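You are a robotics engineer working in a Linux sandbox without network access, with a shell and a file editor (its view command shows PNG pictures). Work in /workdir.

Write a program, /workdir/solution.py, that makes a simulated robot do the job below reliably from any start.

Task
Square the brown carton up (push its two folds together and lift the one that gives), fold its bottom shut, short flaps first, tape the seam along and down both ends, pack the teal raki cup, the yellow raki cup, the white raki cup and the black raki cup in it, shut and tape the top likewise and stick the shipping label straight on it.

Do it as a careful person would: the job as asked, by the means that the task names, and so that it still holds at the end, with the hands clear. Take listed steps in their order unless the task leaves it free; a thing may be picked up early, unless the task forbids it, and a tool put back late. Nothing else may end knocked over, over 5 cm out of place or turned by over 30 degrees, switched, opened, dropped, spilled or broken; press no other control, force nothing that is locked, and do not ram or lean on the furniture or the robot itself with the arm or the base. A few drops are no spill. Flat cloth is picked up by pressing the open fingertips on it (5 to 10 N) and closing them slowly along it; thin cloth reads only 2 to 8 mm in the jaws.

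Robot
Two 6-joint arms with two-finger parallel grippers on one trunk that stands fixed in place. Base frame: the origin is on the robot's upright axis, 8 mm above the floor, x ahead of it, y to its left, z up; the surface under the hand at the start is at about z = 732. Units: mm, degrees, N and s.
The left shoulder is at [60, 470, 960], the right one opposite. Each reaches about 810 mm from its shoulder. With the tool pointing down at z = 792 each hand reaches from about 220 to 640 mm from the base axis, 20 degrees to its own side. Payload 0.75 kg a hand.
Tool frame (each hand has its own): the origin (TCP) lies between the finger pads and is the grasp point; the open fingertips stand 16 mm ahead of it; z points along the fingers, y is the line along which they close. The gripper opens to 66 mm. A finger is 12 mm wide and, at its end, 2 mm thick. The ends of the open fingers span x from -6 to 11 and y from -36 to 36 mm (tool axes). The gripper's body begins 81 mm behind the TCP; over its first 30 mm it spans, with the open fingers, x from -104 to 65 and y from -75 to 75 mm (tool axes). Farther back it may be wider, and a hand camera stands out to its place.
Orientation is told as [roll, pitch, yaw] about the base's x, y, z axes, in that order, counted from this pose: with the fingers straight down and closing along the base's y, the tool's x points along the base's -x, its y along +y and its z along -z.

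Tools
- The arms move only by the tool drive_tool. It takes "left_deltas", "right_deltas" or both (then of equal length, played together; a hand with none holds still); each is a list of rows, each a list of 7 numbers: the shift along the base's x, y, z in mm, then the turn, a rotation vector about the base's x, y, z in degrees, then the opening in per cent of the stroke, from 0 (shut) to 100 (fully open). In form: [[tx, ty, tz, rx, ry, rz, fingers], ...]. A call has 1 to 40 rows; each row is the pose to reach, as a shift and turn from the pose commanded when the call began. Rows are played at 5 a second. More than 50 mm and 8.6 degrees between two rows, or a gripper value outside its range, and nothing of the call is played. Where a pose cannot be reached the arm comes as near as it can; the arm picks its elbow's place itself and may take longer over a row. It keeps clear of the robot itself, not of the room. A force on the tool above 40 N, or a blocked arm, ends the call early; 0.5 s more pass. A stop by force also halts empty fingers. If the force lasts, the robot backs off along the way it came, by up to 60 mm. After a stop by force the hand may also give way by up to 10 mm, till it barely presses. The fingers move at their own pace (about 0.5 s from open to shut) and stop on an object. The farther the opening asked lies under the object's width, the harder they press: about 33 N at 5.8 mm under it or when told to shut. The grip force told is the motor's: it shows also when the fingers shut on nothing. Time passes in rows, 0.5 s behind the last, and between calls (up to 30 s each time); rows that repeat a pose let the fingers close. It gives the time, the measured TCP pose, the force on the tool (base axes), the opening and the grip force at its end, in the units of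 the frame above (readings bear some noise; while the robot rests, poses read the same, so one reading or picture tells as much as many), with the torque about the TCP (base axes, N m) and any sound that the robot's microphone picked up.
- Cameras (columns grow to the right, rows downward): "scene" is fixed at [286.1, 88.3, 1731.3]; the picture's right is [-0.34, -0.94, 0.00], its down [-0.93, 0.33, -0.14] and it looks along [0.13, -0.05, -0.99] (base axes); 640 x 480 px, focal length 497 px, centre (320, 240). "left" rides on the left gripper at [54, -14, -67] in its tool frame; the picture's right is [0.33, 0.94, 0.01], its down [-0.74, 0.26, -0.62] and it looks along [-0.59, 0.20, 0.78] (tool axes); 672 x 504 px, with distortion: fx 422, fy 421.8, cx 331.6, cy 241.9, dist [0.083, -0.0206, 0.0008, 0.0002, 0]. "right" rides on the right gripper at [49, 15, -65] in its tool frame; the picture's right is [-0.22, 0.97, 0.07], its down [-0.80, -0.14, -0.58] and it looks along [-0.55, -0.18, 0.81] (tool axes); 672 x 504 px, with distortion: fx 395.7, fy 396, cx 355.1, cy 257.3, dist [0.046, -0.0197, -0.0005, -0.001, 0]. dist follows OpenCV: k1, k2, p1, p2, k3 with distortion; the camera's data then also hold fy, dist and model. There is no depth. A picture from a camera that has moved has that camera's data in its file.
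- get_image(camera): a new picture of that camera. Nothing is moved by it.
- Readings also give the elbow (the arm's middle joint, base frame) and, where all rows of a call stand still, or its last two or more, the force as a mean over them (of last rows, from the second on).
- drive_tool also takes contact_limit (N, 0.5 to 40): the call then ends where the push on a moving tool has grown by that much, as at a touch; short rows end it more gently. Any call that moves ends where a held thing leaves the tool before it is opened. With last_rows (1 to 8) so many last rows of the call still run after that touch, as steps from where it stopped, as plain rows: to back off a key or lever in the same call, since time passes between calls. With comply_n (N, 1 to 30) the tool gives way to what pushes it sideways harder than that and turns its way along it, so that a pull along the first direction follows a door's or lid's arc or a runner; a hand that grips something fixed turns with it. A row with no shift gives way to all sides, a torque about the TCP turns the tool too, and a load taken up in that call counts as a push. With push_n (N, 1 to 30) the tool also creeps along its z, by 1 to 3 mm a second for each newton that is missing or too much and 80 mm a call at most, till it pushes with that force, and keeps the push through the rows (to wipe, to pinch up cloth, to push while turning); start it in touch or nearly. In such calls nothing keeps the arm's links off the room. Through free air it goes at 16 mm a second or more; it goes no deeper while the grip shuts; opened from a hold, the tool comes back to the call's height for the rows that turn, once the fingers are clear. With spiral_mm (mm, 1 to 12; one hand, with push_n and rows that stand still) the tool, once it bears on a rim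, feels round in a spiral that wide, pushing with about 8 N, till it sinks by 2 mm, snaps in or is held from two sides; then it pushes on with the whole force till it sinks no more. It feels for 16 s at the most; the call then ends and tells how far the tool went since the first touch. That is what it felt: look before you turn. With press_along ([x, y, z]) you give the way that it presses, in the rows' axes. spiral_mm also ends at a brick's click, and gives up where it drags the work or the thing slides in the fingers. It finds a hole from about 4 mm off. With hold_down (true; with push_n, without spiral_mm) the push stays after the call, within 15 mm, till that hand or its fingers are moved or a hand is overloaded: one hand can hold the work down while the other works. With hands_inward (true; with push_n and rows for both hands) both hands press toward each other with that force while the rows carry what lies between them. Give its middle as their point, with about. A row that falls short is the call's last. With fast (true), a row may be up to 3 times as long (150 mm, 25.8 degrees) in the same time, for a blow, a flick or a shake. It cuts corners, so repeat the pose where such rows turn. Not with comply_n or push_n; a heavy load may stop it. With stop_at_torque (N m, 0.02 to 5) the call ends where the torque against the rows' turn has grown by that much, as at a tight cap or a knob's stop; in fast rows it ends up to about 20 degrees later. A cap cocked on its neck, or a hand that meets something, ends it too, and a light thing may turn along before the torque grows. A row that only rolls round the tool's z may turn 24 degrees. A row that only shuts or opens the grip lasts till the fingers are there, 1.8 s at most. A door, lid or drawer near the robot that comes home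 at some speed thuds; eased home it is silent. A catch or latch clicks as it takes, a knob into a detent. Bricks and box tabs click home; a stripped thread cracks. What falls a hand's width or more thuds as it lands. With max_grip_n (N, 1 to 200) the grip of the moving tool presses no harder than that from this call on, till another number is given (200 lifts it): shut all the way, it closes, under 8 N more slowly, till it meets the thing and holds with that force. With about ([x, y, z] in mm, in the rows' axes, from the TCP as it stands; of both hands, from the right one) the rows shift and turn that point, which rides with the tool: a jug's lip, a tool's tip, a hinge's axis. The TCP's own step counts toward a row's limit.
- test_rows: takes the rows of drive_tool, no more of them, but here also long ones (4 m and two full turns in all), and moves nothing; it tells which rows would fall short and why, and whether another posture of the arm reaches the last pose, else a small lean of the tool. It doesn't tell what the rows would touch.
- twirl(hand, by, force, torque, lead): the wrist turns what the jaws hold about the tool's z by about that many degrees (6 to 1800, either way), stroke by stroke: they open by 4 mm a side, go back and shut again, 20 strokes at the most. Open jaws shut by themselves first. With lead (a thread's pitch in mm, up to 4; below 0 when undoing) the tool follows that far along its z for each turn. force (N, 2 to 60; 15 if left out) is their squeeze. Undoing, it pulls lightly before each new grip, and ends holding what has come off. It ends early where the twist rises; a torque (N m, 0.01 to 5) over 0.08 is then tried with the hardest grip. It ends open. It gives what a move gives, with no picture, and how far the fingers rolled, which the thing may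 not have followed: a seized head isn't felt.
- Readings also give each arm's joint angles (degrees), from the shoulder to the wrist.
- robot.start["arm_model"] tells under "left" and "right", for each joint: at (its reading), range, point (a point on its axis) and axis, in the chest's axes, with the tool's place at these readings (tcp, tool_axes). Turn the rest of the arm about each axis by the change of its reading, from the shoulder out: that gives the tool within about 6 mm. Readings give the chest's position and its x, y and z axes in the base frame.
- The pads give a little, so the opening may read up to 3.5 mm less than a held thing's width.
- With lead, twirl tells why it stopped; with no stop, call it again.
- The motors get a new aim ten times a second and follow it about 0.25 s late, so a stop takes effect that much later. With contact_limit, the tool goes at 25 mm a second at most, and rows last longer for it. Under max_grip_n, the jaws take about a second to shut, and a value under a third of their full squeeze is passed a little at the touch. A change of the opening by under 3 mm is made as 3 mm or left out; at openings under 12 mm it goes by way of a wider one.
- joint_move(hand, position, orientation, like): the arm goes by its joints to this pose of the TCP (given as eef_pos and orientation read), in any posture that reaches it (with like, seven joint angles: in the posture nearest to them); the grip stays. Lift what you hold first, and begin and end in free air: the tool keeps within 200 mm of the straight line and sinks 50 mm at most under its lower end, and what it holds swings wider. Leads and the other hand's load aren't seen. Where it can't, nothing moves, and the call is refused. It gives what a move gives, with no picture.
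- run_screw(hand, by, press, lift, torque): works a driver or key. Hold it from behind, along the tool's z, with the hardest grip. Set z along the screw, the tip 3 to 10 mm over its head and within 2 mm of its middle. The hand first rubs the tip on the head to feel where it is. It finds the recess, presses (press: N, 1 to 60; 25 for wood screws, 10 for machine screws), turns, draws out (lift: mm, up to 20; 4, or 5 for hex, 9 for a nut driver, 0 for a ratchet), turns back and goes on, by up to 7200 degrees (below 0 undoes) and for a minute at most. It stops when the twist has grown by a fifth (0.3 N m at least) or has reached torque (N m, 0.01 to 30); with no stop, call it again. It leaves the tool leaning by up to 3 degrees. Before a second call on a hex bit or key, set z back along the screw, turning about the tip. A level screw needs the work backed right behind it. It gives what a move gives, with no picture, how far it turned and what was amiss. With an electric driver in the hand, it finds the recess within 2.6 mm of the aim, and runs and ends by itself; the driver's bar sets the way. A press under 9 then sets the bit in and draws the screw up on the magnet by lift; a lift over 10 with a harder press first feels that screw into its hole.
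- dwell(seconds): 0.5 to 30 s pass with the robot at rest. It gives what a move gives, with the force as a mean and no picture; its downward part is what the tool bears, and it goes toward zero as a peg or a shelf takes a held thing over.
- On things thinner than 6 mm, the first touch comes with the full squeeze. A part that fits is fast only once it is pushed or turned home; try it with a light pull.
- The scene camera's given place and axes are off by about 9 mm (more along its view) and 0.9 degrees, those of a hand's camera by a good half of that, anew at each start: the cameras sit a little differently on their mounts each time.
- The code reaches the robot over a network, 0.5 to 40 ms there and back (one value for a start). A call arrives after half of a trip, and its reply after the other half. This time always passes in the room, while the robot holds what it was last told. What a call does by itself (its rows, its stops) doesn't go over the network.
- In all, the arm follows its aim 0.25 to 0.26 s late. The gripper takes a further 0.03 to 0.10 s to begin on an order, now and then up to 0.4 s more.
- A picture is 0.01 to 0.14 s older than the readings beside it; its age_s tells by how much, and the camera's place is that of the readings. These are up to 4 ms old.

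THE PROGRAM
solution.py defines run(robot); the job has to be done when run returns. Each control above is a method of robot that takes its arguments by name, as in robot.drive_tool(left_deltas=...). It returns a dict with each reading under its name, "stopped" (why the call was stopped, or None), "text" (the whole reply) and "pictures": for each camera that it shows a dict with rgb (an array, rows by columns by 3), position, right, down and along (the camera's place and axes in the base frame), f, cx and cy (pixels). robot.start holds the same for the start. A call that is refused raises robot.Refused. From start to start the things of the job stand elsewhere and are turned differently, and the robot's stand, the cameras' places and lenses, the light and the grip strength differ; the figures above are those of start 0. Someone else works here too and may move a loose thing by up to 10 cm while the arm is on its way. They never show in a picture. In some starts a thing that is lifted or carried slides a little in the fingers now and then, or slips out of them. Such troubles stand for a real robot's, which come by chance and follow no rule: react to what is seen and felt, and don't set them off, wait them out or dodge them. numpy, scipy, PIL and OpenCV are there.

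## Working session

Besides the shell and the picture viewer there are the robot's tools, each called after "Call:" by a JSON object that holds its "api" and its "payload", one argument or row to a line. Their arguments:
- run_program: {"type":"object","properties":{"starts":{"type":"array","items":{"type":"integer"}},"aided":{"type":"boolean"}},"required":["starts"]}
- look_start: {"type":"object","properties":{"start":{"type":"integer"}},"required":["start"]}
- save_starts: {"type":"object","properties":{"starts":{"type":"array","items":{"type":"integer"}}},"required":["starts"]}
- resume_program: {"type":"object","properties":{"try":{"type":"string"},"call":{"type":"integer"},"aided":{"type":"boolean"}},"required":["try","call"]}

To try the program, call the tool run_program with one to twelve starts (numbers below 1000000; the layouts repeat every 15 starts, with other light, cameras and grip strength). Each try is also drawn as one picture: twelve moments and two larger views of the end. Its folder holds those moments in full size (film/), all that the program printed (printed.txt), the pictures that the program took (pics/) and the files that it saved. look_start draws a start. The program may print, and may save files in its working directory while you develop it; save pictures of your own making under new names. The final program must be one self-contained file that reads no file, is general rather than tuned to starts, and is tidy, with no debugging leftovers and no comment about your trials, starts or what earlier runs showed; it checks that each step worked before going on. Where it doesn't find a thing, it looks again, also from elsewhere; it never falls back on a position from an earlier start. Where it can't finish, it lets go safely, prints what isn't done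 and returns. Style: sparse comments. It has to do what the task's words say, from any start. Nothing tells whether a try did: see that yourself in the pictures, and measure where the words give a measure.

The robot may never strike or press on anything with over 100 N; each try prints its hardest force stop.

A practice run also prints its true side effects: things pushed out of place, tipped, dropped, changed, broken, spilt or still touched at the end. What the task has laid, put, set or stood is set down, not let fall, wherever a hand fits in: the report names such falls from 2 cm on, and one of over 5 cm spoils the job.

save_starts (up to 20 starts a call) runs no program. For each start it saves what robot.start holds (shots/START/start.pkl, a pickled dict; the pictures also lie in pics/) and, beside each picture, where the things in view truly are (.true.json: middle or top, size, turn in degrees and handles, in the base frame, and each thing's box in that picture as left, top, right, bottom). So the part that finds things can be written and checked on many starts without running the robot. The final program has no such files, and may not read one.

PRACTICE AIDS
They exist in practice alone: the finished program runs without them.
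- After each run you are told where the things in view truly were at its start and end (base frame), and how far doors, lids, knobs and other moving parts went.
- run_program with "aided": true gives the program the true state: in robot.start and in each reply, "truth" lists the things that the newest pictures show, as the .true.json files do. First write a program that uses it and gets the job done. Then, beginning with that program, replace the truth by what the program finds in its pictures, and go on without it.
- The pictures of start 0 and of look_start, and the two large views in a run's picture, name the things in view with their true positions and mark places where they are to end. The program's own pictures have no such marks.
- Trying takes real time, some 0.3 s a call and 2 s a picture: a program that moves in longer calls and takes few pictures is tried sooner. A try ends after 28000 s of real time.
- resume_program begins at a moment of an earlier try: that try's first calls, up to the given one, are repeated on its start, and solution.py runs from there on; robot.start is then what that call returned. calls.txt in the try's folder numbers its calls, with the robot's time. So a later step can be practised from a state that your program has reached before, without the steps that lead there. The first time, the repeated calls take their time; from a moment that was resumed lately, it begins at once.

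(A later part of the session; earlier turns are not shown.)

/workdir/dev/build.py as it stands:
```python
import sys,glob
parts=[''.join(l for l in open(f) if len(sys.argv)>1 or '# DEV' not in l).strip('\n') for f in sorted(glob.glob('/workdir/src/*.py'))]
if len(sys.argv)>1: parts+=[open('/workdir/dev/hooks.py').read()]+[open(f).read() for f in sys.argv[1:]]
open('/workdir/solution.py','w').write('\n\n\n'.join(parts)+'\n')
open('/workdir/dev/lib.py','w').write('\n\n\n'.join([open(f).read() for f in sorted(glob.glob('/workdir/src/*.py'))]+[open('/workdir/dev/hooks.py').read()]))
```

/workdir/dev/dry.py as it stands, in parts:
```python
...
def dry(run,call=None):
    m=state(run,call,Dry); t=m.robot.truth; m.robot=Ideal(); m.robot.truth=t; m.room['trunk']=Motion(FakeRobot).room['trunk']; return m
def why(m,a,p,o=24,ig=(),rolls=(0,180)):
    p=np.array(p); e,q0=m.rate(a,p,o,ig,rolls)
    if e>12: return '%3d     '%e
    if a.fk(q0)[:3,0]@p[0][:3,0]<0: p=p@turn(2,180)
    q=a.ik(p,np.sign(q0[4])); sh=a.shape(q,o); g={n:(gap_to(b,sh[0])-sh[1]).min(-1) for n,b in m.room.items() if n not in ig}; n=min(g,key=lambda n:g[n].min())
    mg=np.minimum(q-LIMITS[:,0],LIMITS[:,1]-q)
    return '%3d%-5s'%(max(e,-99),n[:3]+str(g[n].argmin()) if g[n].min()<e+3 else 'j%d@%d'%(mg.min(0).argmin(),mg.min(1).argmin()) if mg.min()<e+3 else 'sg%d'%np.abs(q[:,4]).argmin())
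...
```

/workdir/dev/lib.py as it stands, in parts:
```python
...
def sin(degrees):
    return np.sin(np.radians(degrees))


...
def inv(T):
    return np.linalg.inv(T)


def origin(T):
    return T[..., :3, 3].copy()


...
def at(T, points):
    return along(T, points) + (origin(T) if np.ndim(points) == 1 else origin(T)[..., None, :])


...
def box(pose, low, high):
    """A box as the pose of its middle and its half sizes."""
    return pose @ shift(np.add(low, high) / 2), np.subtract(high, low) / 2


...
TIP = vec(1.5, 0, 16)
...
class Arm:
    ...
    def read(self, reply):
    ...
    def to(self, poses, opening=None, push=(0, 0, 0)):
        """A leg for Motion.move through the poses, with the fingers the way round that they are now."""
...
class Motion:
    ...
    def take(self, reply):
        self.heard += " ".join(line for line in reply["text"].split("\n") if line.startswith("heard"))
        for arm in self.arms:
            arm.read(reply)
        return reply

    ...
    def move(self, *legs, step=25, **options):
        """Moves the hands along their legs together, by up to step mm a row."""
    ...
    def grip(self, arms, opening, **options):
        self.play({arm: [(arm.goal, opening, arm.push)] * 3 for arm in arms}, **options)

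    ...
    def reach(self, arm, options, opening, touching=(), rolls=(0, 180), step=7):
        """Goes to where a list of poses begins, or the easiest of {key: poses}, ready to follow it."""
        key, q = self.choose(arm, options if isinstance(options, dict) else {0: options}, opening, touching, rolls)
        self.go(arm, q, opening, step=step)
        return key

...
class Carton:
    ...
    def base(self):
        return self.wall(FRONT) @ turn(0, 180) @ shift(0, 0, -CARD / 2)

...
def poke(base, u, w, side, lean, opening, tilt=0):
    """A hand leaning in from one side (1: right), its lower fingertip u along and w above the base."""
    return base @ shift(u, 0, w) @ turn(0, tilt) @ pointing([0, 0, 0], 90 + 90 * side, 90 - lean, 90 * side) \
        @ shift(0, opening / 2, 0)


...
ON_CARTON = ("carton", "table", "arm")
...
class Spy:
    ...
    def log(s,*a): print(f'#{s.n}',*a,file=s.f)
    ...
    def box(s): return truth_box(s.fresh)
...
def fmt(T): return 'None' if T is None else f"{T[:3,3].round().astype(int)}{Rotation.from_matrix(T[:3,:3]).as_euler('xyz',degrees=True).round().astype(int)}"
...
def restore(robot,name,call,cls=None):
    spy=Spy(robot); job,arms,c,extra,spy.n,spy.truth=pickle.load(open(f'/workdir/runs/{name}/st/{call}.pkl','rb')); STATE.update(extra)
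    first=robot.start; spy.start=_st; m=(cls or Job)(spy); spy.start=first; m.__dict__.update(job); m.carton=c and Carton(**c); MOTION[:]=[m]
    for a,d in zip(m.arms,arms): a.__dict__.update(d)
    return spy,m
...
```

```bash
cd /workdir && ls exp old old/src dev; for s in 1 2 6; do echo == $s; grep -n -E "felt|trim|push" runs/066_start$s/out.txt | cut -c1-330; done
```

```text
dev:
__pycache__
base0.py
build.py
cal.pkl
cam.py
ck
data.py
design.py
dry.py
ed.py
errs.py
ex.py
fitarm.py
fitarm2.py
fitflat.py
fitlag.py
grav.py
grid.py
hooks.py
kin.py
lag.py
last.sh
layouts.py
lib.py
mont.py
o.sh
plan_view.py
tcal.py
tfind.py
truths.py
why.py
world.py

exp:
all.py
cup.py
flap.py
flip.py
flip2.py
fold.py
gun.py
label.py
label2.py
lag.py
long.py
long2.py
over.py
sq.py
stand.py
still.py
survey.py
tape1.py
tape2.py
tape3.py
tape4.py
tape5.py
tape6.py
tape7.py
tape8.py
tape9.py
x.py

old:
hooks.py
src

old/src:
10_geometry.py
20_arm.py
30_camera.py
40_carton.py
== 1
18:#155 trim -0.7886027804001969
19:#156 trim -0.6984996635164862
20:#157 trim -0.5151227077744807
21:#158 trim 0.7926656480229894
22:#161 trim -2.990611341554313
23:#162 trim -2.336290961492864
24:#163 trim 2.8381895065513163
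25:#164 trim -0.47657996131442815
26:#164 felt -2.025516127695141 -1.8551621440253712
27:#165 push 2.0 0 [-97.6   1.3   2.1] [235.5  -1.4   6.1] wall   2   2 178 bot LRFB   0   ?   ?   0 top   0  -0   0   0 [469 216 734][   0    0 -123] L e[2 1 1] F[ 3  0 -2] w0 R e[-2  0 -1] F[-2 -3  0] w66
28:#166 push 2.0 3 [-94.7   1.3   2.8] [235.9  -1.5   6.1] wall   2   2 178 bot LRFB   0   ?   ?   0 top   0  -0   0   0 [469 215 735][   0    0 -123] L e[ 0 -2  2] F[ 5  2 -1] w0 R e[-2  0 -1] F[-3 -4  1] w66
29:#167 push 2.0 6 [-93.6   1.4   3.5] [236.7  -2.4   5.6] wall   2   2 178 bot LRFB   0   ?   ?   0 top   0  -0   0   0 [468 214 735][   0    0 -123] L e[ 0 -3  3] F[3 8 0] w0 R e[-3  0 -2] F[-6 -7  0] w66
30:#168 push 3 9 [-91.9   2.2   3.6] [238.3  -0.9   6.2] wall   2   2 178 bot LRFB   0   ?   ?   0 top   0  -0   0   0 [468 212 735][   0    0 -123] L e[ 0 -5  3] F[7 9 0] w0 R e[-3 -2 -4] F[-5 -9 -2] w66
31:#169 push 5 12 [-91.6   3.7   4. ] [238.4  -1.9   9.2] wall   2   2 178 bot LRFB   0   ?   ?   0 top   0  -0   0   0 [469 212 736][   0    0 -123] L e[ 1 -6  3] F[ 8 14  1] w0 R e[-4 -2 -6] F[ -7 -11  -2] w66
32:#170 push 7 13 [-89.2   4.1   4.1] [240.5  -2.5  12.4] wall   2   2 178 bot LRFB   0   ?   ?   0 top   0  -0   0   0 [468 209 738][   0   -1 -123] L e[ 0 -8  3] F[10 15  0] w0 R e[-5 -3 -8] F[ -8 -13  -2] w66
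33:#171 push 14 10 [-89.3   4.5   5.5] [239.9  -2.   26. ] wall   2   2 178 bot LRFB   0   ?   ?   0 top   0  -0   0   0 [468 209 742][   0   -3 -123] L e[ 0 -8  5] F[ 6 13 -2] w0 R e[ -6  -6 -11] F[ -8 -13  -1] w66
34:#172 push 22 8 [-93.6   4.3   5.5] [234.2  -1.7  45.3] wall   2   2 178 bot LRFB   0   ?   ?   0 top   0  -0   0   0 [470 213 748][   0   -6 -123] L e[ 2 -5  5] F[ 6 12 -2] w0 R e[ -6  -6 -10] F[ -8 -13   0] w66
35:#173 push 30 6 [-83.8   1.3   2.7] [240.4  -0.8  67.9] wall   2   2 178 bot LRFB   0   ?   ?   0 top   0  -0   0   0 [464 206 752][   0  -11 -123] L e[5 6 2] F[ 8 10  0] w0 R e[-3 -3 -5] F[-2 -3  0] w66
36:#174 push 42 4 [-66.1   0.9   2.8] [252.2  -0.7  92.4] wall   2   2 178 bot LRFB   0   ?   ?   0 top   0  -0   0   0 [455 192 759][   0  -15 -123] L e[11 16  2] F[ 8 10 -1] w0 R e[-2 -2 -4] F[-2 -4  1] w66
37:#175 push 56 3 [-13.1   2.6   1.4] [257.7  -1.1 119. ] wall  55  55 125 bot LRFB   0   ?   ?   0 top   0  -0   0   0 [425 145 735][   0    0 -123] L e[ 3 -1  1] F[3 4 0] w0 R e[-1  0  1] F[0 0 1] w66
38:#176 push 72 3 [23.4  1.2  1.1] [263.7  -1.3 135.3] wall  70  70 110 bot LRFB   0   ?   ?   0 top   0  -0   0   0 [405 114 735][   0    0 -123] L e[3 3 0] F[ 6  3 -2] w0 R e[-2 -1  0] F[ 0 -2  1] w66
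== 2
25:#188 trim -0.4544859365971661
26:#191 trim -0.9593591958451952
27:#192 trim -1.4995490568164769
28:#193 trim 0.35001715019245694
29:#193 felt -2.554551985171315 -2.618998630138549
30:#194 push 2.0 0 [-97.8   0.6   2. ] [235.3  -1.8   5.7] wall   ?   2 178 bot LRFB   0   ?   0   0 top   0   ?   0   0 [399 201 734][   0    0 -116] L e[1 1 2] F[ 2  0 -3] w0 R e[-2  1 -1] F[-1 -2  1] w66
31:#195 push 2.0 3 [-94.2   0.4   2. ] [234.6  -1.4   6.1] wall   ?   2 178 bot LRFB   0   ?   0   0 top   0   ?   0   0 [399 201 734][   0    0 -116] L e[ 0 -2  2] F[ 3  3 -1] w0 R e[-1  1  0] F[-2 -4  1] w66
32:#196 push 2.0 6 [-93.3   0.8   2. ] [235.1  -1.9   5.9] wall   ?   2 178 bot LRFB   0   ?   0   0 top   0   ?   0   0 [399 200 734][   0    0 -116] L e[-1 -3  2] F[4 9 0] w0 R e[-2  1 -1] F[-4 -9  2] w66
33:#197 push 3 9 [-91.1   1.4   1.6] [237.3  -2.5   6.3] wall   ?   2 178 bot LRFB   0   ?   0   0 top   0   ?   0   0 [398 198 734][   0    0 -116] L e[-1 -5  1] F[ 8 11  1] w0 R e[-3 -1 -3] F[-4 -9 -2] w66
34:#198 push 5 12 [-88.8   0.9   1.6] [238.9  -3.4   9.8] wall   ?   3 177 bot LRFB   0   ?   0   0 top   0   ?   0   0 [397 196 734][   0    0 -116] L e[-2 -7  1] F[ 8 14  0] w0 R e[-5 -2 -4] F[ -6 -12  -2] w66
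35:#199 push 7 13 [-86.9   1.1   1.8] [241.   -3.1  12.1] wall   ?   4 176 bot LRFB   0   ?   0   0 top   0   ?   0   0 [396 194 734][   0    0 -116] L e[-3 -9  1] F[ 8 14  0] w0 R e[-5 -4 -7] F[ -7 -14  -2] w66
36:#200 push 14 10 [-86.9   1.1   1.7] [239.2  -2.9  26.9] wall   ?  10 170 bot LRFB   0   ?   0   0 top   0   ?   0   0 [396 194 734][   0    0 -116] L e[-3 -9  1] F[ 6 14  1] w0 R e[-6 -6 -9] F[ -6 -13  -2] w66
37:#201 push 22 8 [-89.4   1.6   2.6] [231.6  -3.   47.7] wall   ?  20 160 bot LRFB   0   ?   0   0 top   0   ?   0   0 [397 196 735][   0    0 -116] L e[-1 -7  2] F[ 4  9 -2] w0 R e[-5 -4 -7] F[ -6 -12   0] w66
38:#202 push 30 6 [-82.6   0.3   1.2] [229.7  -3.5  69.4] wall   ?  28 152 bot LRFB   0   ?   0   0 top   0   ?   0   0 [393 190 734][   0    0 -116] L e[-1 -2  1] F[ 6  6 -1] w0 R e[-4  0 -2] F[-1 -3  0] w66
39:#203 push 42 4 [-68.3  -0.    1.3] [228.   -1.4  94.2] wall   ?  40 140 bot LRFB   0   ?   0   0 top   0   ?   0   0 [387 176 734][   0    0 -116] L e[0 0 1] F[ 4  5 -1] w0 R e[-2 -1 -1] F[-1 -2  0] w66
40:#204 push 56 3 [-49.1   0.5   0. ] [221.5   0.2 117.4] wall   ?  54 126 bot LRFB   0   ?   0   0 top   0   ?   0   0 [379 159 734][   0    0 -116] L e[0 0 0] F[0 5 2] w0 R e[ 0 -1  0] F[0 1 0] w66
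41:#205 push 72 3 [-29.7   1.5  -0.5] [205.8   2.8 136.2] wall   ?  71 109 bot LRFB   0   ?   0   0 top   0   ?   0   0 [372 140 734][   0    0 -116] L e[ 2  1 -1] F[ 4  3 -3] w0 R e[3 0 2] F[-2 -5  3] w66
== 6
22:#176 trim -0.6202626217977922
23:#177 trim -0.41122950507894984
24:#180 trim -0.5020675388685731
25:#181 trim -1.3151400213043871
26:#182 trim 0.39536748597254245
27:#182 felt -1.395917147676414 -2.3068994216869214
28:#183 push 2.0 0 [-96.9   1.8   3.3] [235.8   0.6   4.6] wall   ?   2 178 bot LRFB   0  -0   0   0 top   0   ?  -0   0 [458 174 748][   0    0 -115] L e[2 0 2] F[ 3  0 -1] w0 R e[ 0 -1 -2] F[-2 -4  0] w66
29:#184 push 2.0 3 [-94.6   1.4   2.9] [235.2  -0.    5. ] wall   ?   2 178 bot LRFB   0  -0   0   0 top   0   ?  -0   0 [458 174 748][   0    0 -115] L e[ 1 -2  1] F[4 3 0] w0 R e[ 0  0 -2] F[-3 -5  1] w66
30:#185 push 2.0 6 [-93.2   1.2   4.5] [236.4  -0.2   4. ] wall   ?   2 178 bot LRFB   0  -0   0   0 top   0   ?  -0   0 [457 173 749][   0    0 -115] L e[ 0 -3  3] F[6 8 0] w0 R e[-1 -1 -3] F[-5 -8  2] w66
31:#186 push 3 9 [-92.8   0.4   3.6] [236.5   0.1   7.1] wall   ?   2 178 bot LRFB   0  -0   0   0 top   0   ?  -0   0 [456 173 749][   0    0 -115] L e[-1 -3  2] F[ 8 12 -1] w0 R e[-1 -1 -2] F[-3 -9 -2] w66
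32:#187 push 5 12 [-90.9   0.5   3.4] [238.6  -0.5   9.8] wall   ?   2 178 bot LRFB   0  -0   0   0 top   0   ?  -0   0 [455 171 749][   0   -1 -115] L e[-2 -5  2] F[ 6 14  0] w0 R e[-2 -3 -5] F[ -5 -13  -1] w66
33:#188 push 7 13 [-89.4   1.    3.2] [240.1  -1.3  13.2] wall   ?   2 178 bot LRFB   0  -0   0   0 top   0   ?  -0   0 [455 169 750][   0   -1 -115] L e[-2 -7  2] F[10 17  0] w0 R e[-3 -4 -6] F[ -5 -14  -2] w66
34:#189 push 14 10 [-89.4   0.8   3.5] [239.2  -0.5  27.8] wall   ?   2 178 bot LRFB   0  -0   0   0 top   0   ?  -0   0 [455 170 755][   0   -4 -115] L e[-2 -7  2] F[ 9 13  0] w0 R e[-4 -6 -9] F[ -6 -15  -2] w66
35:#190 push 22 8 [-93.9   0.9   3.4] [232.7   0.2  46.8] wall   ?   2 178 bot LRFB   0  -0   0   0 top   0   ?  -0   0 [457 174 760][   0   -7 -115] L e[ 0 -2  2] F[ 7 11  0] w0 R e[-3 -6 -8] F[ -6 -14   0] w66
36:#191 push 30 6 [-91.2   2.2   2.7] [232.    0.6  67.7] wall   ?   2 178 bot LRFB   0  -0   0   0 top   0   ?  -0   0 [457 171 766][   0  -11 -115] L e[5 5 1] F[ 6 10 -1] w0 R e[-1 -3 -4] F[-2 -5  1] w66
37:#192 push 42 4 [-84.6   3.3   2.6] [233.2   2.3  92.1] wall   ?   2 178 bot LRFB   0  -0   0   0 top   0   ?  -0   0 [456 166 773][   0  -15 -115] L e[10 15  1] F[8 9 0] w0 R e[ 1 -4 -4] F[-2 -4  1] w66
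38:#193 push 56 3 [-78.5   4.3   2.5] [231.2   3.3 116.2] wall   ?   2 178 bot LRFB   0  -0   0   0 top   0   ?  -0   0 [455 162 780][   0  -19 -115] L e[17 29  1] F[ 2 13  2] w0 R e[ 0 -7 -2] F[-3 -7  3] w66
40:#194 FAILED stopped in row 7 (left hand): the arm was blocked (hand on something outside); the commanded pose is now the measured one ['square1420', 'push1412', 'move422', 'play408']
```

```bash
cd /workdir && cat > exp/x.py <<'EOF'
def run(robot):
    spy,m=restore(robot,'066_start1',150); L,R=m.arms; base=m.carton.base
    def P(u,w,side,lean,g): return poke(base,u,w,side,lean,-g-4)
    lf=lambda gap=0,up=0,lean=38,g=0:P(-95-gap,(g+4)*sin(lean)+up,-1,lean,g)
    rf=lambda gap=0,up=0,lean=38,g=8:P(235+gap,(g+4)*sin(lean)+up,1,lean,g)
    m.reach(L,[lf(10,50),lf()],0,ON_CARTON); m.reach(R,[rf(10,50),rf()],20,ON_CARTON); u=base[:3,0]
    for g,lean,ll in((10,38,38),(7,38,38),(13,38,38),(16,38,38),(10,38,45),(10,38,32),(12,32,38)):
        m.move(L.to(lf(10,10,ll)),R.to(rf(10,15,lean),22),step=10); m.grip([R],g); g=R.width
        m.move(L.to(lf(8,-2,ll),push=-2*Z),R.to(rf(8,-2,lean,g),push=-2*Z),step=2)
        s=''
        for f in(2,5,6,7,8,9,10,11,12,13):
            m.move(L.to(lf(0,-2,ll),push=f*u-3*Z),R.to(rf(0,-2 if f<6 else 18,lean,g),push=-f*u-2*Z*(f<6)),step=2); m.take(spy.dwell(seconds=.5))
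            a,b=at(inv(base)@L.pose,TIP),at(inv(base)@R.pose,TIP)
            s+=f' {f}:{spy.box()[1]:.1f}'
            if f==5: spy.log(f'g{g} {lean} {ll}',a,b,'w',R.width)
            if spy.box()[1]>4: break
        spy.log(s,a,b,'w',R.width,'F',(L.force@u).round(),(R.force@u).round(),fmt(spy.box()[0]))
        m.move(L.to(lf(0,-2,ll),push=5*u-2*Z),R.to(rf(0,0,lean,g),push=-5*u),step=2)
        m.move(L.to(lf(0,-2,ll)),R.to(rf(0,0,lean,g)),step=2); m.move(L.to(lf(10,0,ll)),R.to(rf(10,0,lean,g)),step=2)
EOF
python3 dev/build.py exp/x.py
```

```text
(no output)
```

Call:
{"api": "resume_program", "payload": {
  "try": "066_start1",
  "call": 150,
  "aided": true
}}

```text
start 1: the program crashed; ended at 325 s after 1 calls; force stops 0; side effects: none; picture: runs/068_start1/film.png
truly, at the start (base frame, mm): teal raki cup middle [432.0, -163.0, 759.0], turned 63.0 degrees; brown carton inside top [460.0, 289.0, 808.0], turned -108.0 degrees; yellow raki cup middle [378.0, 8.0, 759.0], turned -8.0 degrees; white raki cup middle [311.0, -171.0, 759.0], turned 150.0 degrees; black raki cup middle [465.0, -69.0, 759.0], turned 8.0 degrees; shipping label middle [581.0, -146.0, 809.0], turned -113.0 degrees; label feeder middle [605.0, -157.0, 772.0], turned -113.0 degrees; brown carton back bottom flap middle [378.0, 168.0, 745.0], turned to 0.0 degrees (shut 90.0, open 0.0); brown carton right bottom flap middle [374.0, 143.0, 738.0], turned to -0.0 degrees (shut 90.0, open 0.0); brown carton right wall middle [448.0, 119.0, 738.0], turned to 2.0 degrees (shut 90.0, open 0.0); brown carton right top flap middle [522.0, 96.0, 738.0], turned to -0.0 degrees (shut 90.0, open 0.0); brown carton back wall middle [456.0, 143.0, 745.0], turned to 178.0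 degrees (shut 90.0, open 0.0); brown carton back top flap middle [533.0, 119.0, 745.0], turned to 0.0 degrees (shut 90.0, open 0.0); brown carton front bottom flap middle [421.0, 301.0, 736.0], turned to 0.0 degrees (shut 90.0, open 0.0); brown carton left bottom flap middle [432.0, 324.0, 742.0], turned to 0.0 degrees (shut 90.0, open 0.0); brown carton left wall middle [506.0, 301.0, 742.0], turned to 2.0 degrees (shut 90.0, open 0.0)
truly, at the end (base frame, mm): teal raki cup middle [432.0, -163.0, 759.0], turned 63.0 degrees; brown carton inside top [436.0, 238.0, 808.0], turned -123.0 degrees; yellow raki cup middle [376.0, -241.0, 759.0], turned -29.0 degrees; white raki cup middle [311.0, -171.0, 759.0], turned 150.0 degrees; black raki cup middle [478.0, -247.0, 759.0], turned -6.0 degrees; shipping label middle [581.0, -146.0, 809.0], turned -113.0 degrees; brown carton left wall middle [483.0, 237.0, 742.0], turned to 2.0 degrees (shut 90.0, open 0.0); brown carton left bottom flap middle [418.0, 279.0, 742.0], turned to 0.4 degrees (shut 90.0, open 0.0); brown carton left top flap middle [548.0, 195.0, 742.0], turned to 0.0 degrees (shut 90.0, open 0.0); brown carton front bottom flap middle [401.0, 260.0, 736.0], turned to -0.0 degrees (shut 90.0, open 0.0); brown carton front top flap middle [538.0, 172.0, 736.0], turned to 0.0 degrees (shut 90.0, open 0.0); brown carton right top flap middle [445.0, 36.0, 738.0], turned to -0.1 degrees (shut 90.0, open 0.0); red tape gun middle [423.0, 497.0, 763.0], turned 18.0 degrees; brown carton back top flap middle [462.0, 55.0, 745.0], turned to 0.5 degrees (shut 90.0, open 0.0); brown carton right wall middle [380.0, 77.0, 739.0], turned to 2.0 degrees (shut 90.0, open 0.0); brown carton back wall middle [394.0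, 99.0, 745.0], turned to 178.0 degrees (shut 90.0, open 0.0)
truly, parts that move: brown carton back bottom flap turns from 90 (shut) to 0 (open) degrees: 0 at the start, 0 to 0 on the way, 0 at the end; brown carton right bottom flap turns from 90 (shut) to 0 (open) degrees: -0 at the start, -0 to -0 on the way, 0 at the end; brown carton right wall turns from 90 (shut) to 0 (open) degrees: 2 at the start, 2 to 2 on the way, 2 at the end; brown carton right top flap turns from 90 (shut) to 0 (open) degrees: -0 at the start, -0.1 to -0 on the way, -0.1 at the end; brown carton back wall turns from 90 (shut) to 0 (open) degrees: 178 at the start, 178 to 178 on the way, 178 at the end; brown carton back top flap turns from 90 (shut) to 0 (open) degrees: 0 at the start, 0 to 0.6 on the way, 0.5 at the end; brown carton front bottom flap turns from 90 (shut) to 0 (open) degrees: 0 at the start, 0 to 0 on the way, -0 at the end; brown carton left bottom flap turns from 90 (shut) to 0 (open) degrees: 0 at the start, 0 to 0.5 on the way, 0.4 at the end
Traceback (most recent call last):
  File "solution.py", line 1569, in run
    m.reach(L,[lf(10,50),lf()],0,ON_CARTON); m.reach(R,[rf(10,50),rf()],20,ON_CARTON); u=base[:3,0]
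                                             ~~~~~~~^^^^^^^^^^^^^^^^^^^^^^^^^^^^^^^^^
  File "solution.py", line 462, in reach
    key, q = self.choose(arm, options if isinstance(options, dict) else {0: options}, opening, touching, rolls)
             ~~~~~~~~~~~^^^^^^^^^^^^^^^^^^^^^^^^^^^^^^^^^^^^^^^^^^^^^^^^^^^^^^^^^^^^^^^^^^^^^^^^^^^^^^^^^^^^^^^
  File "solution.py", line 377, in choose
    raise Failed(f"the {arm.name} hand has no room to work")
<run_path>.Failed: the right hand has no room to work
```

```bash
cd /workdir && cat runs/068*/out.txt | cut -c1-250; tail -5 runs/068*/printed.txt
```

```text
    key, q = self.choose(arm, options if isinstance(options, dict) else {0: options}, opening, touching, rolls)
             ~~~~~~~~~~~^^^^^^^^^^^^^^^^^^^^^^^^^^^^^^^^^^^^^^^^^^^^^^^^^^^^^^^^^^^^^^^^^^^^^^^^^^^^^^^^^^^^^^^
  File "solution.py", line 377, in choose
    raise Failed(f"the {arm.name} hand has no room to work")
<run_path>.Failed: the right hand has no room to work
```

```bash
cd /workdir && grep -n "=====" runs/066_start*/out.txt; cat > /tmp/a.py <<'EOF'
exec(open('/workdir/dev/dry.py').read())
for run,c in(('066_start1',150),('066_start2',183),('066_start6',171)):
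    m=dry(run,c); L,R=m.arms; base=m.carton.base
    def P(u,w,side,lean,g): return poke(base,u,w,side,lean,-g-4)
    rf=lambda gap=0,up=0,lean=38,g=8:P(235+gap,(g+4)*sin(lean)+up,1,lean,g)
    lf=lambda gap=0,up=0,lean=38,g=0:P(-95-gap,(g+4)*sin(lean)+up,-1,lean,g)
    print(run,[why(m,R,[rf(10,50,l),rf(0,0,l)],20,ON_CARTON) for l in(26,30,34,38,45)],[why(m,L,[lf(10,50,l),lf(0,0,l)],20,ON_CARTON) for l in(26,30,34,38,45)])
EOF
python3 /tmp/a.py
```

```text
runs/066_start1/out.txt:1:#0 ===== survey t 0.0
runs/066_start1/out.txt:8:#113 ===== room t 226.2
runs/066_start1/out.txt:17:#150 ===== square t 323.2
runs/066_start1/out.txt:45:#196 ===== stand t 422.5
runs/066_start2/out.txt:1:#0 ===== survey t 0.0
runs/066_start2/out.txt:8:#112 ===== room t 222.5
runs/066_start2/out.txt:24:#183 ===== square t 401.5
runs/066_start2/out.txt:48:#226 ===== stand t 498.9
runs/066_start6/out.txt:1:#0 ===== survey t 0.0
runs/066_start6/out.txt:8:#111 ===== room t 225.2
runs/066_start6/out.txt:21:#171 ===== square t 367.1
066_start1 [' 15     ', '  9sg1  ', '  3sg1  ', ' -2j5@1 ', '  3j3@1 '] [' 15     ', ' 15     ', ' 14     ', ' 12     ', '  8j1@1 ']
066_start2 ['  6sg1  ', '  0sg1  ', ' -6sg1  ', ' -1j3@1 ', '  0tru1 '] [' 15     ', ' 15     ', ' 15     ', ' 15     ', ' 15     ']
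066_start6 [' 11sg1  ', '  6sg1  ', '  2sg1  ', '  2sg0  ', '  7sg0  '] [' 15     ', ' 15     ', ' 15     ', ' 15     ', ' 15     ']
```

```bash
cd /workdir && cat > exp/x.py <<'EOF'
def run(robot):
    spy,m=restore(robot,'066_start1',150); L,R=m.arms; base=m.carton.base
    lf=lambda gap=0,up=0,lean=38,g=0:poke(base,-95-gap,(g+4)*sin(lean)+up,-1,lean,-g-4)
    rf=lambda gap=0,up=0:poke(base,235+gap,up,1,20,66)
    m.reach(L,[lf(10,50),lf()],0,ON_CARTON); m.reach(R,[rf(10,50),rf()],66,ON_CARTON); u=base[:3,0]
    h=lambda:(origin(R.pose)-origin(rf()))[2]
    for w,ll,g in((8.4,40,0),(7,40,0),(5.5,40,0),(10,40,0),(11.5,40,0),(13,40,0),(9,32,0),(9,48,0)):
        m.move(L.to(lf(10,10,ll)),R.to(rf(12,12)),step=10)
        m.move(L.to(lf(8,-2,ll),push=-2*Z),R.to(rf(12,-3),push=-2*Z),step=2); z0=h()-.7
        m.move(R.to([rf(8,z0+w),rf(3,z0+w)]),step=2)
        s=''
        for f in(2,5,6,7,8,9,10,11,12,13):
            m.move(L.to(lf(0,-2,ll),push=f*u-3*Z),R.to(rf(0,z0+w+(0 if f<6 else 18)),push=-f*u),step=2); m.take(spy.dwell(seconds=.5))
            a=at(inv(base)@L.pose,TIP)
            s+=f' {f}:{spy.box()[1]:.1f}'
            if f<=5: s+=f'(h {h()-z0:.1f} L{a})'
            if spy.box()[1]>4: break
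        spy.log(w,ll,round(z0,1),s,a,'F',(L.force@u).round(),(R.force@u).round(),fmt(spy.box()[0]))
        m.move(L.to(lf(0,-2,ll),push=5*u-2*Z),R.to(rf(0,z0+w),push=-5*u),step=2)
        m.move(L.to(lf(0,-2,ll)),R.to(rf(0,z0+w)),step=2); m.move(L.to(lf(10,0,ll)),R.to(rf(12,z0+w)),step=2)
EOF
python3 dev/build.py exp/x.py
```

```text
(no output)
```

Call:
{"api": "resume_program", "payload": {
  "try": "066_start1",
  "call": 150,
  "aided": true
}}

```text
start 1: the program ran to its end; ended at 573 s after 202 calls; force stops 0; side effects: none; picture: runs/069_start1/film.png
truly, at the start (base frame, mm): teal raki cup middle [432.0, -163.0, 759.0], turned 63.0 degrees; brown carton inside top [460.0, 289.0, 808.0], turned -108.0 degrees; yellow raki cup middle [378.0, 8.0, 759.0], turned -8.0 degrees; white raki cup middle [311.0, -171.0, 759.0], turned 150.0 degrees; black raki cup middle [465.0, -69.0, 759.0], turned 8.0 degrees; shipping label middle [581.0, -146.0, 809.0], turned -113.0 degrees; label feeder middle [605.0, -157.0, 772.0], turned -113.0 degrees; brown carton back bottom flap middle [378.0, 168.0, 745.0], turned to 0.0 degrees (shut 90.0, open 0.0); brown carton right bottom flap middle [374.0, 143.0, 738.0], turned to -0.0 degrees (shut 90.0, open 0.0); brown carton right wall middle [448.0, 119.0, 738.0], turned to 2.0 degrees (shut 90.0, open 0.0); brown carton right top flap middle [522.0, 96.0, 738.0], turned to -0.0 degrees (shut 90.0, open 0.0); brown carton back wall middle [456.0, 143.0, 745.0], turned to 178.0 degrees (shut 90.0, open 0.0); brown carton back top flap middle [533.0, 119.0, 745.0], turned to 0.0 degrees (shut 90.0, open 0.0); brown carton front bottom flap middle [421.0, 301.0, 736.0], turned to 0.0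 degrees (shut 90.0, open 0.0); brown carton left bottom flap middle [432.0, 324.0, 742.0], turned to 0.0 degrees (shut 90.0, open 0.0); brown carton left wall middle [506.0, 301.0, 742.0], turned to 2.0 degrees (shut 90.0, open 0.0)
truly, at the end (base frame, mm): brown carton middle [467.0, 215.0, 736.0], turned -123.0 degrees; teal raki cup middle [432.0, -163.0, 759.0], turned 63.0 degrees; brown carton inside top [434.0, 237.0, 808.0], turned -123.0 degrees; yellow raki cup middle [376.0, -241.0, 759.0], turned -29.0 degrees; white raki cup middle [311.0, -171.0, 759.0], turned 150.0 degrees; black raki cup middle [478.0, -247.0, 759.0], turned -6.0 degrees; shipping label middle [581.0, -146.0, 809.0], turned -113.0 degrees; brown carton back wall middle [392.0, 98.0, 745.0], turned to 178.0 degrees (shut 90.0, open 0.0); brown carton left wall middle [481.0, 236.0, 742.0], turned to 2.0 degrees (shut 90.0, open 0.0); brown carton back top flap middle [460.0, 54.0, 745.0], turned to 0.3 degrees (shut 90.0, open 0.0); brown carton back bottom flap middle [323.0, 142.0, 745.0], turned to 0.0 degrees (shut 90.0, open 0.0); brown carton left top flap middle [546.0, 195.0, 742.0], turned to 0.0 degrees (shut 90.0, open 0.0); brown carton left bottom flap middle [416.0, 278.0, 742.0], turned to 0.2 degrees (shut 90.0, open 0.0); brown carton front top flap middle [536.0, 171.0, 736.0], turned to 0.3 degrees (shut 90.0, open 0.0); brown carton front bottom flap middle [399.0, 259.0, 736.0], turned to 0.3 degrees (shut 90.0, open 0.0); red tape gun middle [423.0, 497.0, 763.0], turned 18.0 degrees
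truly, parts that move: brown carton back bottom flap turns from 90 (shut) to 0 (open) degrees: 0 at the start, 0 to 0 on the way, 0 at the end; brown carton right bottom flap turns from 90 (shut) to 0 (open) degrees: -0 at the start, -0 to -0 on the way, -0 at the end; brown carton right wall turns from 90 (shut) to 0 (open) degrees: 2 at the start, 2 to 9.6 on the way, 2 at the end; brown carton right top flap turns from 90 (shut) to 0 (open) degrees: -0 at the start, -0.1 to 0.1 on the way, 0.1 at the end; brown carton back wall turns from 90 (shut) to 0 (open) degrees: 178 at the start, 170.4 to 178 on the way, 178 at the end; brown carton back top flap turns from 90 (shut) to 0 (open) degrees: 0 at the start, 0 to 0.5 on the way, 0.3 at the end; brown carton front bottom flap turns from 90 (shut) to 0 (open) degrees: 0 at the start, 0 to 0.3 on the way, 0.3 at the end; brown carton left bottom flap turns from 90 (shut) to 0 (open) degrees: 0 at the start, 0 to 0.4 on the way, 0.2 at the end
```

```bash
cd /workdir && cat runs/069*/out.txt | cut -c1-300; tail -5 runs/069*/printed.txt
```

```text
#167 8.4 40 -0.0  2:2.0(h 7.2 L[-93.4   1.    1.1]) 5:2.0(h 6.6 L[-93.6   1.4   1.9]) 6:2.0 7:2.0 8:2.1 9:9.6 [-91.5   0.7   0.4] F -12.0 9.0 [466 213 735][   0    0 -123]
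#193 7 40 0.0  2:2.0(h 5.8 L[-94.    0.7  -0. ]) 5:2.0(h 4.7 L[-92.7   0.2   1.2]) 6:2.0 7:2.0 8:2.0 9:2.0 10:2.0 11:2.0 12:2.0 13:2.0 [-90.5   0.1   0.5] F -19.0 15.0 [466 212 740][   0   -3 -123]
#219 5.5 40 0.0  2:2.0(h 5.1 L[-94.    1.    0.1]) 5:2.0(h 3.6 L[-93.1   1.    2.1]) 6:2.0 7:2.0 8:2.0 9:2.0 10:2.0 11:2.0 12:2.0 13:2.0 [-90.1   1.1   0.6] F -17.0 14.0 [466 212 740][   0   -3 -123]
#245 10 40 -0.1  2:2.0(h 9.3 L[-93.4   0.3   0.6]) 5:2.0(h 8.7 L[-93.3   0.    1.2]) 6:2.0 7:2.0 8:2.0 9:2.0 10:2.0 11:2.0 12:2.0 13:2.0 [-90.1   0.9   0.3] F -17.0 16.0 [465 212 740][   0   -3 -123]
#271 11.5 40 -0.1  2:2.0(h 13.0 L[-87.    1.2   0. ]) 5:2.0(h 13.7 L[-66.9   4.8   0.6]) 6:2.0 7:2.0 8:2.0 9:2.0 10:2.0 11:2.0 12:2.0 13:2.0 [-25.8   8.    2.9] F -0.0 -0.0 [428 161 736][   0    1 -129]
#297 13 40 0.0  2:2.0(h 14.7 L[-86.6   0.8  -0.1]) 5:2.0(h 16.7 L[-68.5   3.9   0.4]) 6:2.0 7:2.0 8:2.0 9:2.0 10:2.0 11:2.0 12:2.0 13:2.0 [-25.7   9.2   3.4] F -1.0 -2.0 [429 160 736][   0    1 -129]
#323 9 32 0.1  2:2.0(h 10.3 L[-94.8   0.1  -0.1]) 5:2.0(h 10.0 L[-94.9  -0.    0. ]) 6:2.0 7:2.0 8:2.0 9:2.0 10:2.0 11:2.0 12:2.0 13:2.0 [-91.9   0.8   0.3] F -18.0 13.0 [467 213 740][   0   -3 -122]
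#349 9 48 0.3  2:2.0(h 9.3 L[-94.4   0.8   0.5]) 5:2.0(h 9.1 L[-94.2   0.7   0.4]) 6:2.0 7:2.0 8:2.0 9:2.0 10:2.0 11:2.0 12:2.0 13:2.0 [-90.5   1.8   0.7] F -17.0 16.0 [466 212 740][   0   -2 -123]
```

```bash
cd /workdir; for f in stand long long2 tape4 tape8 tape9; do echo "#### $f"; cat exp/$f.py; done
```

```text
#### stand
def run(robot):
    spy,m,e=restore(robot,'035_start7',40); L,R=m.arms; c=true_carton(spy.fresh); zt=749.7
    m.move(R,shift(0,-100,40)@R.target)
    def H(P,pitch,back=0):
        out=[]
        for a,side in ((L,LEFT),(R,RIGHT)):
            F=P@inv(c.pose)@c.flap(BOTTOM,side); n=F[:3,2]; want=vec(cos(pitch),0,-sin(pitch)); z=unit(want-n*(want@n)); y=n*np.sign(n[1])
            out.append(frame(at(F,[0,52,0]),z,np.cross(y,z))@shift(0,0,-back))
        return out
    m.play({a:m.sweep(a,a.ik(shift(0,0,80)@T),40) for a,T in zip(m.arms,H(c.pose,20,70))})
    both(m,*H(c.pose,20,45)); both(m,*H(c.pose,20),6); spy.log(L.q,R.q)
    m.play({a:[(a.goal,0,a.push)]*3 for a in m.arms},max_grip_n=1.5); report(spy,m,'pinch',L,R)
    goal=vec(390,45,zt+116.4)
    def P(a,h): 
        T=c.pose@turn(0,-a); T[:3,3]+=(goal-T[:3,3])*a/90; T[2,3]=zt+116.4*sin(a)+73*cos(a)+h; return T
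    for a,h in ((15,3),(30,5),(45,5),(60,10),(75,15),(90,20),(90,10),(90,0)):
        both(m,*H(P(a,h),20+a*.83),8 if h>10 or a<90 else 3)
    m.play({a:[(a.goal,30,a.push)]*3 for a in m.arms},max_grip_n=200); report(spy,m,'open',L,R)
    both(m,*H(P(90,0),88,50),8); report(spy,m,'off')
    c=true_carton(spy.fresh)
    def S(f,r=55,gap=0):
        out=[]
        for a,side in ((L,LEFT),(R,RIGHT)):
            F=c.flap(BOTTOM,side,f); n=c.wall(side)[:3,2]; lean=np.interp(f,[0,90,135],[55,35,30]); z=unit(-n*sin(lean)-Z*cos(lean))
            out.append(frame(at(F,[0,r,4+gap]),z,n)@shift(-TIP))
        return out
    m.play({a:m.sweep(a,a.ik(T,a.goal),60) for a,T in zip(m.arms,S(0,100,30))}); both(m,*S(0,55,15)); spy.log(L.q,R.q)
    def go(fs,tag,force=3,each=True):
        for f in fs:
            both(m,*S(f),5,*[-c.flap(BOTTOM,s,f)[:3,2]*force*min(1,f/40) for s in(LEFT,RIGHT)])
            if each or f==fs[-1]: report(spy,m,f'{tag}{f}',L,R)
    go([15,30,45,60,75,90,102],'f',3,False); go([80,55],'back',0,False); go([80,102],'f',3,False); go([80,55],'back',0,False)
    both(m,*S(50,55,15)); report(spy,m,'free'); spy.log('SHORT DONE'); c=true_carton(spy.fresh)
    # right holds its flap, left takes over both
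    up=shift(0,0,60); u=c.pose[:3,0]; w=c.pose[:3,2]
    def hold(f,r,lean,gap=0): return frame(at(c.flap(BOTTOM,RIGHT,f),[0,r,5+gap]),-u*sin(lean)-Z*cos(lean),u)@shift(-TIP)
    def span(f,gap=0): return frame(at(c.flap(BOTTOM,LEFT,f),[0,62.5,2+gap])+34*u-5*w,-Z,w)@shift(-TIP)
    m.move(L,up@L.target); m.play({L:m.sweep(L,L.ik(shift(-40*u)@span(56,30),L.goal),66)}); spy.log(L.q)
    m.move(R,hold(56,40,60,8)); m.move(R,[hold(f,40,60) for f in (56,70,85,96)],4,push=[0,0,-4]); report(spy,m,'Rhold',R)
    m.move(L,span(56,8),8); m.move(L,[span(f) for f in (56,70,85,100)],4,push=[0,0,-2]);m.move(L,span(100),4,push=[0,0,-8]); report(spy,m,'span',L); spy.pic('left','span')
    m.move(R,shift(60*u+40*Z)@R.target,10); report(spy,m,'Roff',L); spy.log('SPAN DONE')
    def long(side,f,s,gap=0,r=58):
        F=c.flap(BOTTOM,side,f); n=c.wall(side)[:3,2]; lean=np.interp(f,[0,90],[50,30] if side==FRONT else [25,10])
        z=unit(-n*sin(lean)-Z*cos(lean)-u*np.sign(s)*.6)
        return frame(at(F,[0,r,5+gap])+u*s,z,-Z)@shift(-TIP)
    m.move(R,shift(-110*w+20*Z)@R.target,opening=0); m.play({R:m.sweep(R,R.ik(shift(40*u)@long(FRONT,0,65,40),vec(0,0,0,0,40,0)))}); spy.log(R.q); m.move(R,long(FRONT,0,65,8))
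    for f in (10,20,30,38):
        p=-c.flap(BOTTOM,FRONT,f)[:3,2]*4*min(1,f/30)
        both(m,span(100),long(FRONT,f,65),4,vec(-p[0],-p[1],-8),p); report(spy,m,f'long{f}',L,R)
    spy.pic('right','long')
    m.move(L,shift(0,0,90)@span(100),6); report(spy,m,'Lout',L,R);m.move(L,shift(-80*u+50*Z)@L.target)
    for f in (55,70,90):
        m.move(R,long(FRONT,f,65),4,push=[0,0,-5]); report(spy,m,f'long{f}',R)
    spy.pic('scene'); spy.dump()
#### long
def run(robot):
    spy,m,e=restore(robot,'038_start7',93); L,R=m.arms; c=true_carton(spy.fresh); zt=749.7
    def long(side,f,s,back=0,r=52):
        u=c.pose[:3,0]; F=c.flap(BOTTOM,side,f); z=-F[:3,1]*cos(55)-u*np.sign(s)*sin(55)
        return frame(at(F,[0,r,0])+u*s,z,-F[:3,1])@shift(0,0,-back)
    u=c.pose[:3,0]
    m.move(L,shift(0,130,30)@L.target)
    m.play({L:m.sweep(L,L.ik(long(BACK,0,-78,120),vec(0,0,0,0,-1e4,0)),24)}); m.move(L,long(BACK,0,-78),8); m.grip(L,0); report(spy,m,'pinch',L,R)
    for f in (20,40,55,66):
        m.move(L,long(BACK,f,-78),6,push=np.r_[0,0,-2,u*150*min(1,f/30)]); report(spy,m,f'long{f}',L,R); spy.log(L.q)
    both(m,long(BACK,42,-78),long(FRONT,42,75)); P=c.pose.copy()
    for k in range(5):
        c.pose=nudged(P,np.r_[0,20*k/4,5,0,0,-48*k/4]); both(m,long(BACK,42,-78),long(FRONT,42,75))
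    c.pose[2,3]-=5; both(m,long(BACK,42,-78),long(FRONT,42,75),3); report(spy,m,'turned',L,R); spy.log(L.q,R.q)
    m.play({a:[(a.goal,20,a.push)]*3 for a in m.arms}); both(m,long(BACK,42,-78,70),long(FRONT,42,75,70)); report(spy,m,'free')
    both(m,shift(-40,90,80)@L.target,shift(0,0,60)@R.target)
    c=true_carton(spy.fresh); u=c.pose[:3,0]; w=c.pose[:3,2]; top=origin(c.pose)+47.5*Z; hd=heading(c.pose)+180
    G=lambda h:aim(top+Z*(h+3),hd,55)
    m.play({R:m.sweep(R,R.ik(G(100)),66)}); m.move(R,G(65))
    for k in range(2):
        m.move(R,G(0),5,push=[0,0,-6]); report(spy,m,'press',R); m.move(R,G(55),8); report(spy,m,'up',R)
    c=true_carton(spy.fresh); u=c.pose[:3,0]; top=origin(c.pose)+47.5*Z; hd=heading(c.pose)+180
    G=lambda h:aim(top-u*40+Z*(h+5),hd+48,35)
    m.move(R,G(60)); spy.log(R.q); m.move(R,G(0),5,push=[0,0,-8]); report(spy,m,'hold',R); spy.log(R.q); spy.pic('right'); spy.pic('scene'); spy.dump()
#### long2
def run(robot):
    spy,m,e=restore(robot,'039_start7',108); L,R=m.arms; c=true_carton(spy.fresh); zt=749.7
    def long(side,f,s,back=0,r=52):
        u=c.pose[:3,0]; F=c.flap(BOTTOM,side,f); z=-F[:3,1]*cos(55)-u*np.sign(s)*sin(55)
        return frame(at(F,[0,r,0])+u*s,z,-F[:3,1])@shift(0,0,-back)
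    u=c.pose[:3,0]; w=c.pose[:3,2]
    m.grip(R,20); m.move(R,long(FRONT,42,75,70)); report(spy,m,'Roff',L)
    for f in (50,58,66):
        m.move(L,long(BACK,f,-78),6,push=np.r_[0,0,-2,u*150]); report(spy,m,f'long{f}',L); spy.log(L.q)
    m.move(L,long(BACK,50,-78),6)
    top=origin(c.pose)+47.5*Z; hd=heading(c.pose)+180
    G=lambda h,s=40,o=0,p=55,d=0:aim(top+u*s+Z*(h+3)+w*d,hd+o,p)
    m.move(R,shift(0,0,50)@R.target)
    m.play({R:m.sweep(R,R.ik(G(90,d=-6)),66)}); m.move(R,G(60,d=-6)); spy.pic('right','above')
    m.move(R,G(36,d=-4),5,push=[0,0,-4]); report(spy,m,'land',R);spy.pic('right','land')
    m.grip(L,20); m.move(L,long(BACK,52,-78,70)); report(spy,m,'Loff',R)
    m.move(R,G(0),5,push=[0,0,-10]); report(spy,m,'press',R); spy.pic('right','press')
    m.move(L,shift(-40,90,80)@L.target)
    m.move(R,G(0,-30,40,38),5,push=[0,0,-10]); report(spy,m,'slide',R); spy.pic('right','slide'); spy.log(R.q)
    spy.pic('scene'); spy.dump()
#### tape4
def run(robot):
    spy,m,e=restore(robot,'040_start7',128); L,R=m.arms; c=true_carton(spy.fresh); zt=749.7
    G=shift(521,393,779)@turn(2,14)@shift(-92.7,-17.6,0)
    T=G@frame([50,0,0],[cos(57),0,-sin(57)],X)
    m.move(L,shift(0,0,60)@L.target)
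    m.play({L:m.sweep(L,L.ik(shift(0,0,200)@T),50)}); m.move(L,shift(0,0,50)@T); m.move(L,T,6); m.grip(L,0,max_grip_n=200); gunlog(spy,L,'grip')
    L.load=(5,vec(40,-15,55)); m.move(L,shift(0,0,60)@T,4); m.move(L,shift(0,0,350)@T,15)
    grip=frame([47,0,0],[cos(32.5),0,-sin(32.5)],X)
    top=origin(c.pose)+47.5*Z; hd=heading(c.pose)+180; d=-c.pose[:3,0]; STATE.update(top=top,hd=hd,d=d)
    P=lambda s,z,lean:gunpose(top+s*d+Z*z,hd,lean)@grip
    q=L.ik(P(200,80,20),vec(0,0,0,0,50,0)); spy.log(L.q,q)
    m.play({L:m.sweep(L,q,step=5)}); m.move(L,P(62,40,30),12); gunlog(spy,L,'over'); spy.log('OVER'); spy.pic('right','over')
    m.move(L,P(62,13,30),3); gunlog(spy,L,'touch')
    m.move(L,P(62,13,30),3,push=[0,0,-10]); gunlog(spy,L,'press'); spy.pic('right','press')
    m.move(L,P(98,13,40),3,push=[0,0,-8]); gunlog(spy,L,'end'); spy.pic('right','end')
    m.move(L,P(130,30,40),3); gunlog(spy,L,'off'); spy.pic('right','off'); spy.dump()
#### tape8
def run(robot):
    spy,m,e=restore(robot,'045_start7',139); L,R=m.arms; top,hd,d=e['top'],e['hd'],e['d']; l=np.cross(Z,d)
    P=lambda s,z,lean,o=0:gunpose(top+s*d+Z*z+o*l,hd,lean)@grip
    def wr(F,s,z,lean): return np.r_[F,np.cross(top+s*d+Z*z-origin(P(s,z,lean)),F)]
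    def go(s,z,lean,fd,fz,step=3): m.move(L,P(s,z,lean),step,push=wr(d*fd+Z*fz,s,z,lean)); rollerlog(spy,L,f's{s} z{z}')
    grip=true_grip(spy,L); m.move(R,R.target,push=-2*d-18*Z); L.load=(4,vec(40,-15,55))
    go(-120,-45,-33,0,0); go(-111,-45,-33,4.5,0)
    for z in range(-42,-20,3):
        go(-111,z,-33,4.5,0)
        if heard(m): break
    go(-111,-15,-31,3,3); go(-111,8,-28,3,3); go(-108,26,-24,2,2); go(-85,26,-22,3,1); go(-85,14,-20,1,-3); go(-85,14,-20,0,-12)
    report(spy,m,'top',R)
    m.move(R,shift(25*Z+10*d)@R.target,5); report(spy,m,'Rup',R)
    m.move(R,shift(-70*l+20*Z)@R.target,15); report(spy,m,'Roff',R)
    m.move(R,aim(top-62*l-10*d+Z*30,hd+45,35),15,opening=0);m.move(R,aim(top-62*l-10*d+Z*4,hd+45,35),5,push=[0,0,-18]); report(spy,m,'Rside',R); spy.log(R.q)
    for s,a in ((-70,-5),(-30,10),(0,20),(50,30),(92,45)):
        go(s,14,a,3,-8,5)
    go(110,16,58,3,0); go(119,0,66,1,-3); go(112,-12,66,-4,-3); go(112,-30,66,-4,-3); go(112,-50,66,-4,-3)
    for a in (60,54,48,42,36,30):
        go(114,-52,a,-1,-3)
        if 'snap' in heard(m): break
    go(150,-40,50,0,0); go(170,60,30,0,0,10)
    m.move(R,shift(0,0,70)@R.target,5,opening=66); report(spy,m,'Roff')
    m.play({R:m.sweep(R,lookq(R,top-190*d+90*Z,top-60*d))}); spy.pic('right','look'); report(spy,m,'look'); spy.pic('scene')
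    spy.dump()
#### tape9
def run(robot):
    spy,m,e=restore(robot,'048_start7',164); L,R=m.arms; top,hd,d=e['top'],e['hd'],e['d']; l=np.cross(Z,d)
    P=lambda s,z,lean,o=0:gunpose(top+s*d+Z*z+o*l,hd,lean)@grip
    def wr(F,s,z,lean): return np.r_[F,np.cross(top+s*d+Z*z-origin(P(s,z,lean)),F)]
    def go(s,z,lean,fd,fz,step=3): m.move(L,P(s,z,lean),step,push=wr(d*fd+Z*fz,s,z,lean)); rollerlog(spy,L,f's{s} z{z}')
    grip=true_grip(spy,L)
    for a in (62,56,50,45,40,35,30,25,20):
        go(112,-46,a,-3,0)
        if 'snap' in heard(m): break
    for s in (130,150,170,190): go(s,-40,50,0,0)
    go(170,60,30,0,0,10)
    m.move(R,shift(0,0,70)@R.target,5,opening=66); report(spy,m,'Roff')
    G=shift(521,393,779)@turn(2,14)@shift(-92.7,-17.6,0)
    T=G@frame([50,0,0],[cos(57),0,-sin(57)],X)
    m.play({L:m.sweep(L,L.ik(shift(0,0,330)@T),step=5)}); m.move(L,shift(0,0,80)@G@grip,15); m.move(L,shift(0,0,2)@G@grip,4); gunlog(spy,L,'down'); L.load=None; m.grip(L,50); m.move(L,shift(0,0,200)@L.target); gunlog(spy,L,'off')
    m.play({L:m.sweep(L,lookq(L,top+230*d+60*Z,top+90*d-20*Z),66)}); spy.pic('left','look'); report(spy,m,'look')
    spy.dump()
```

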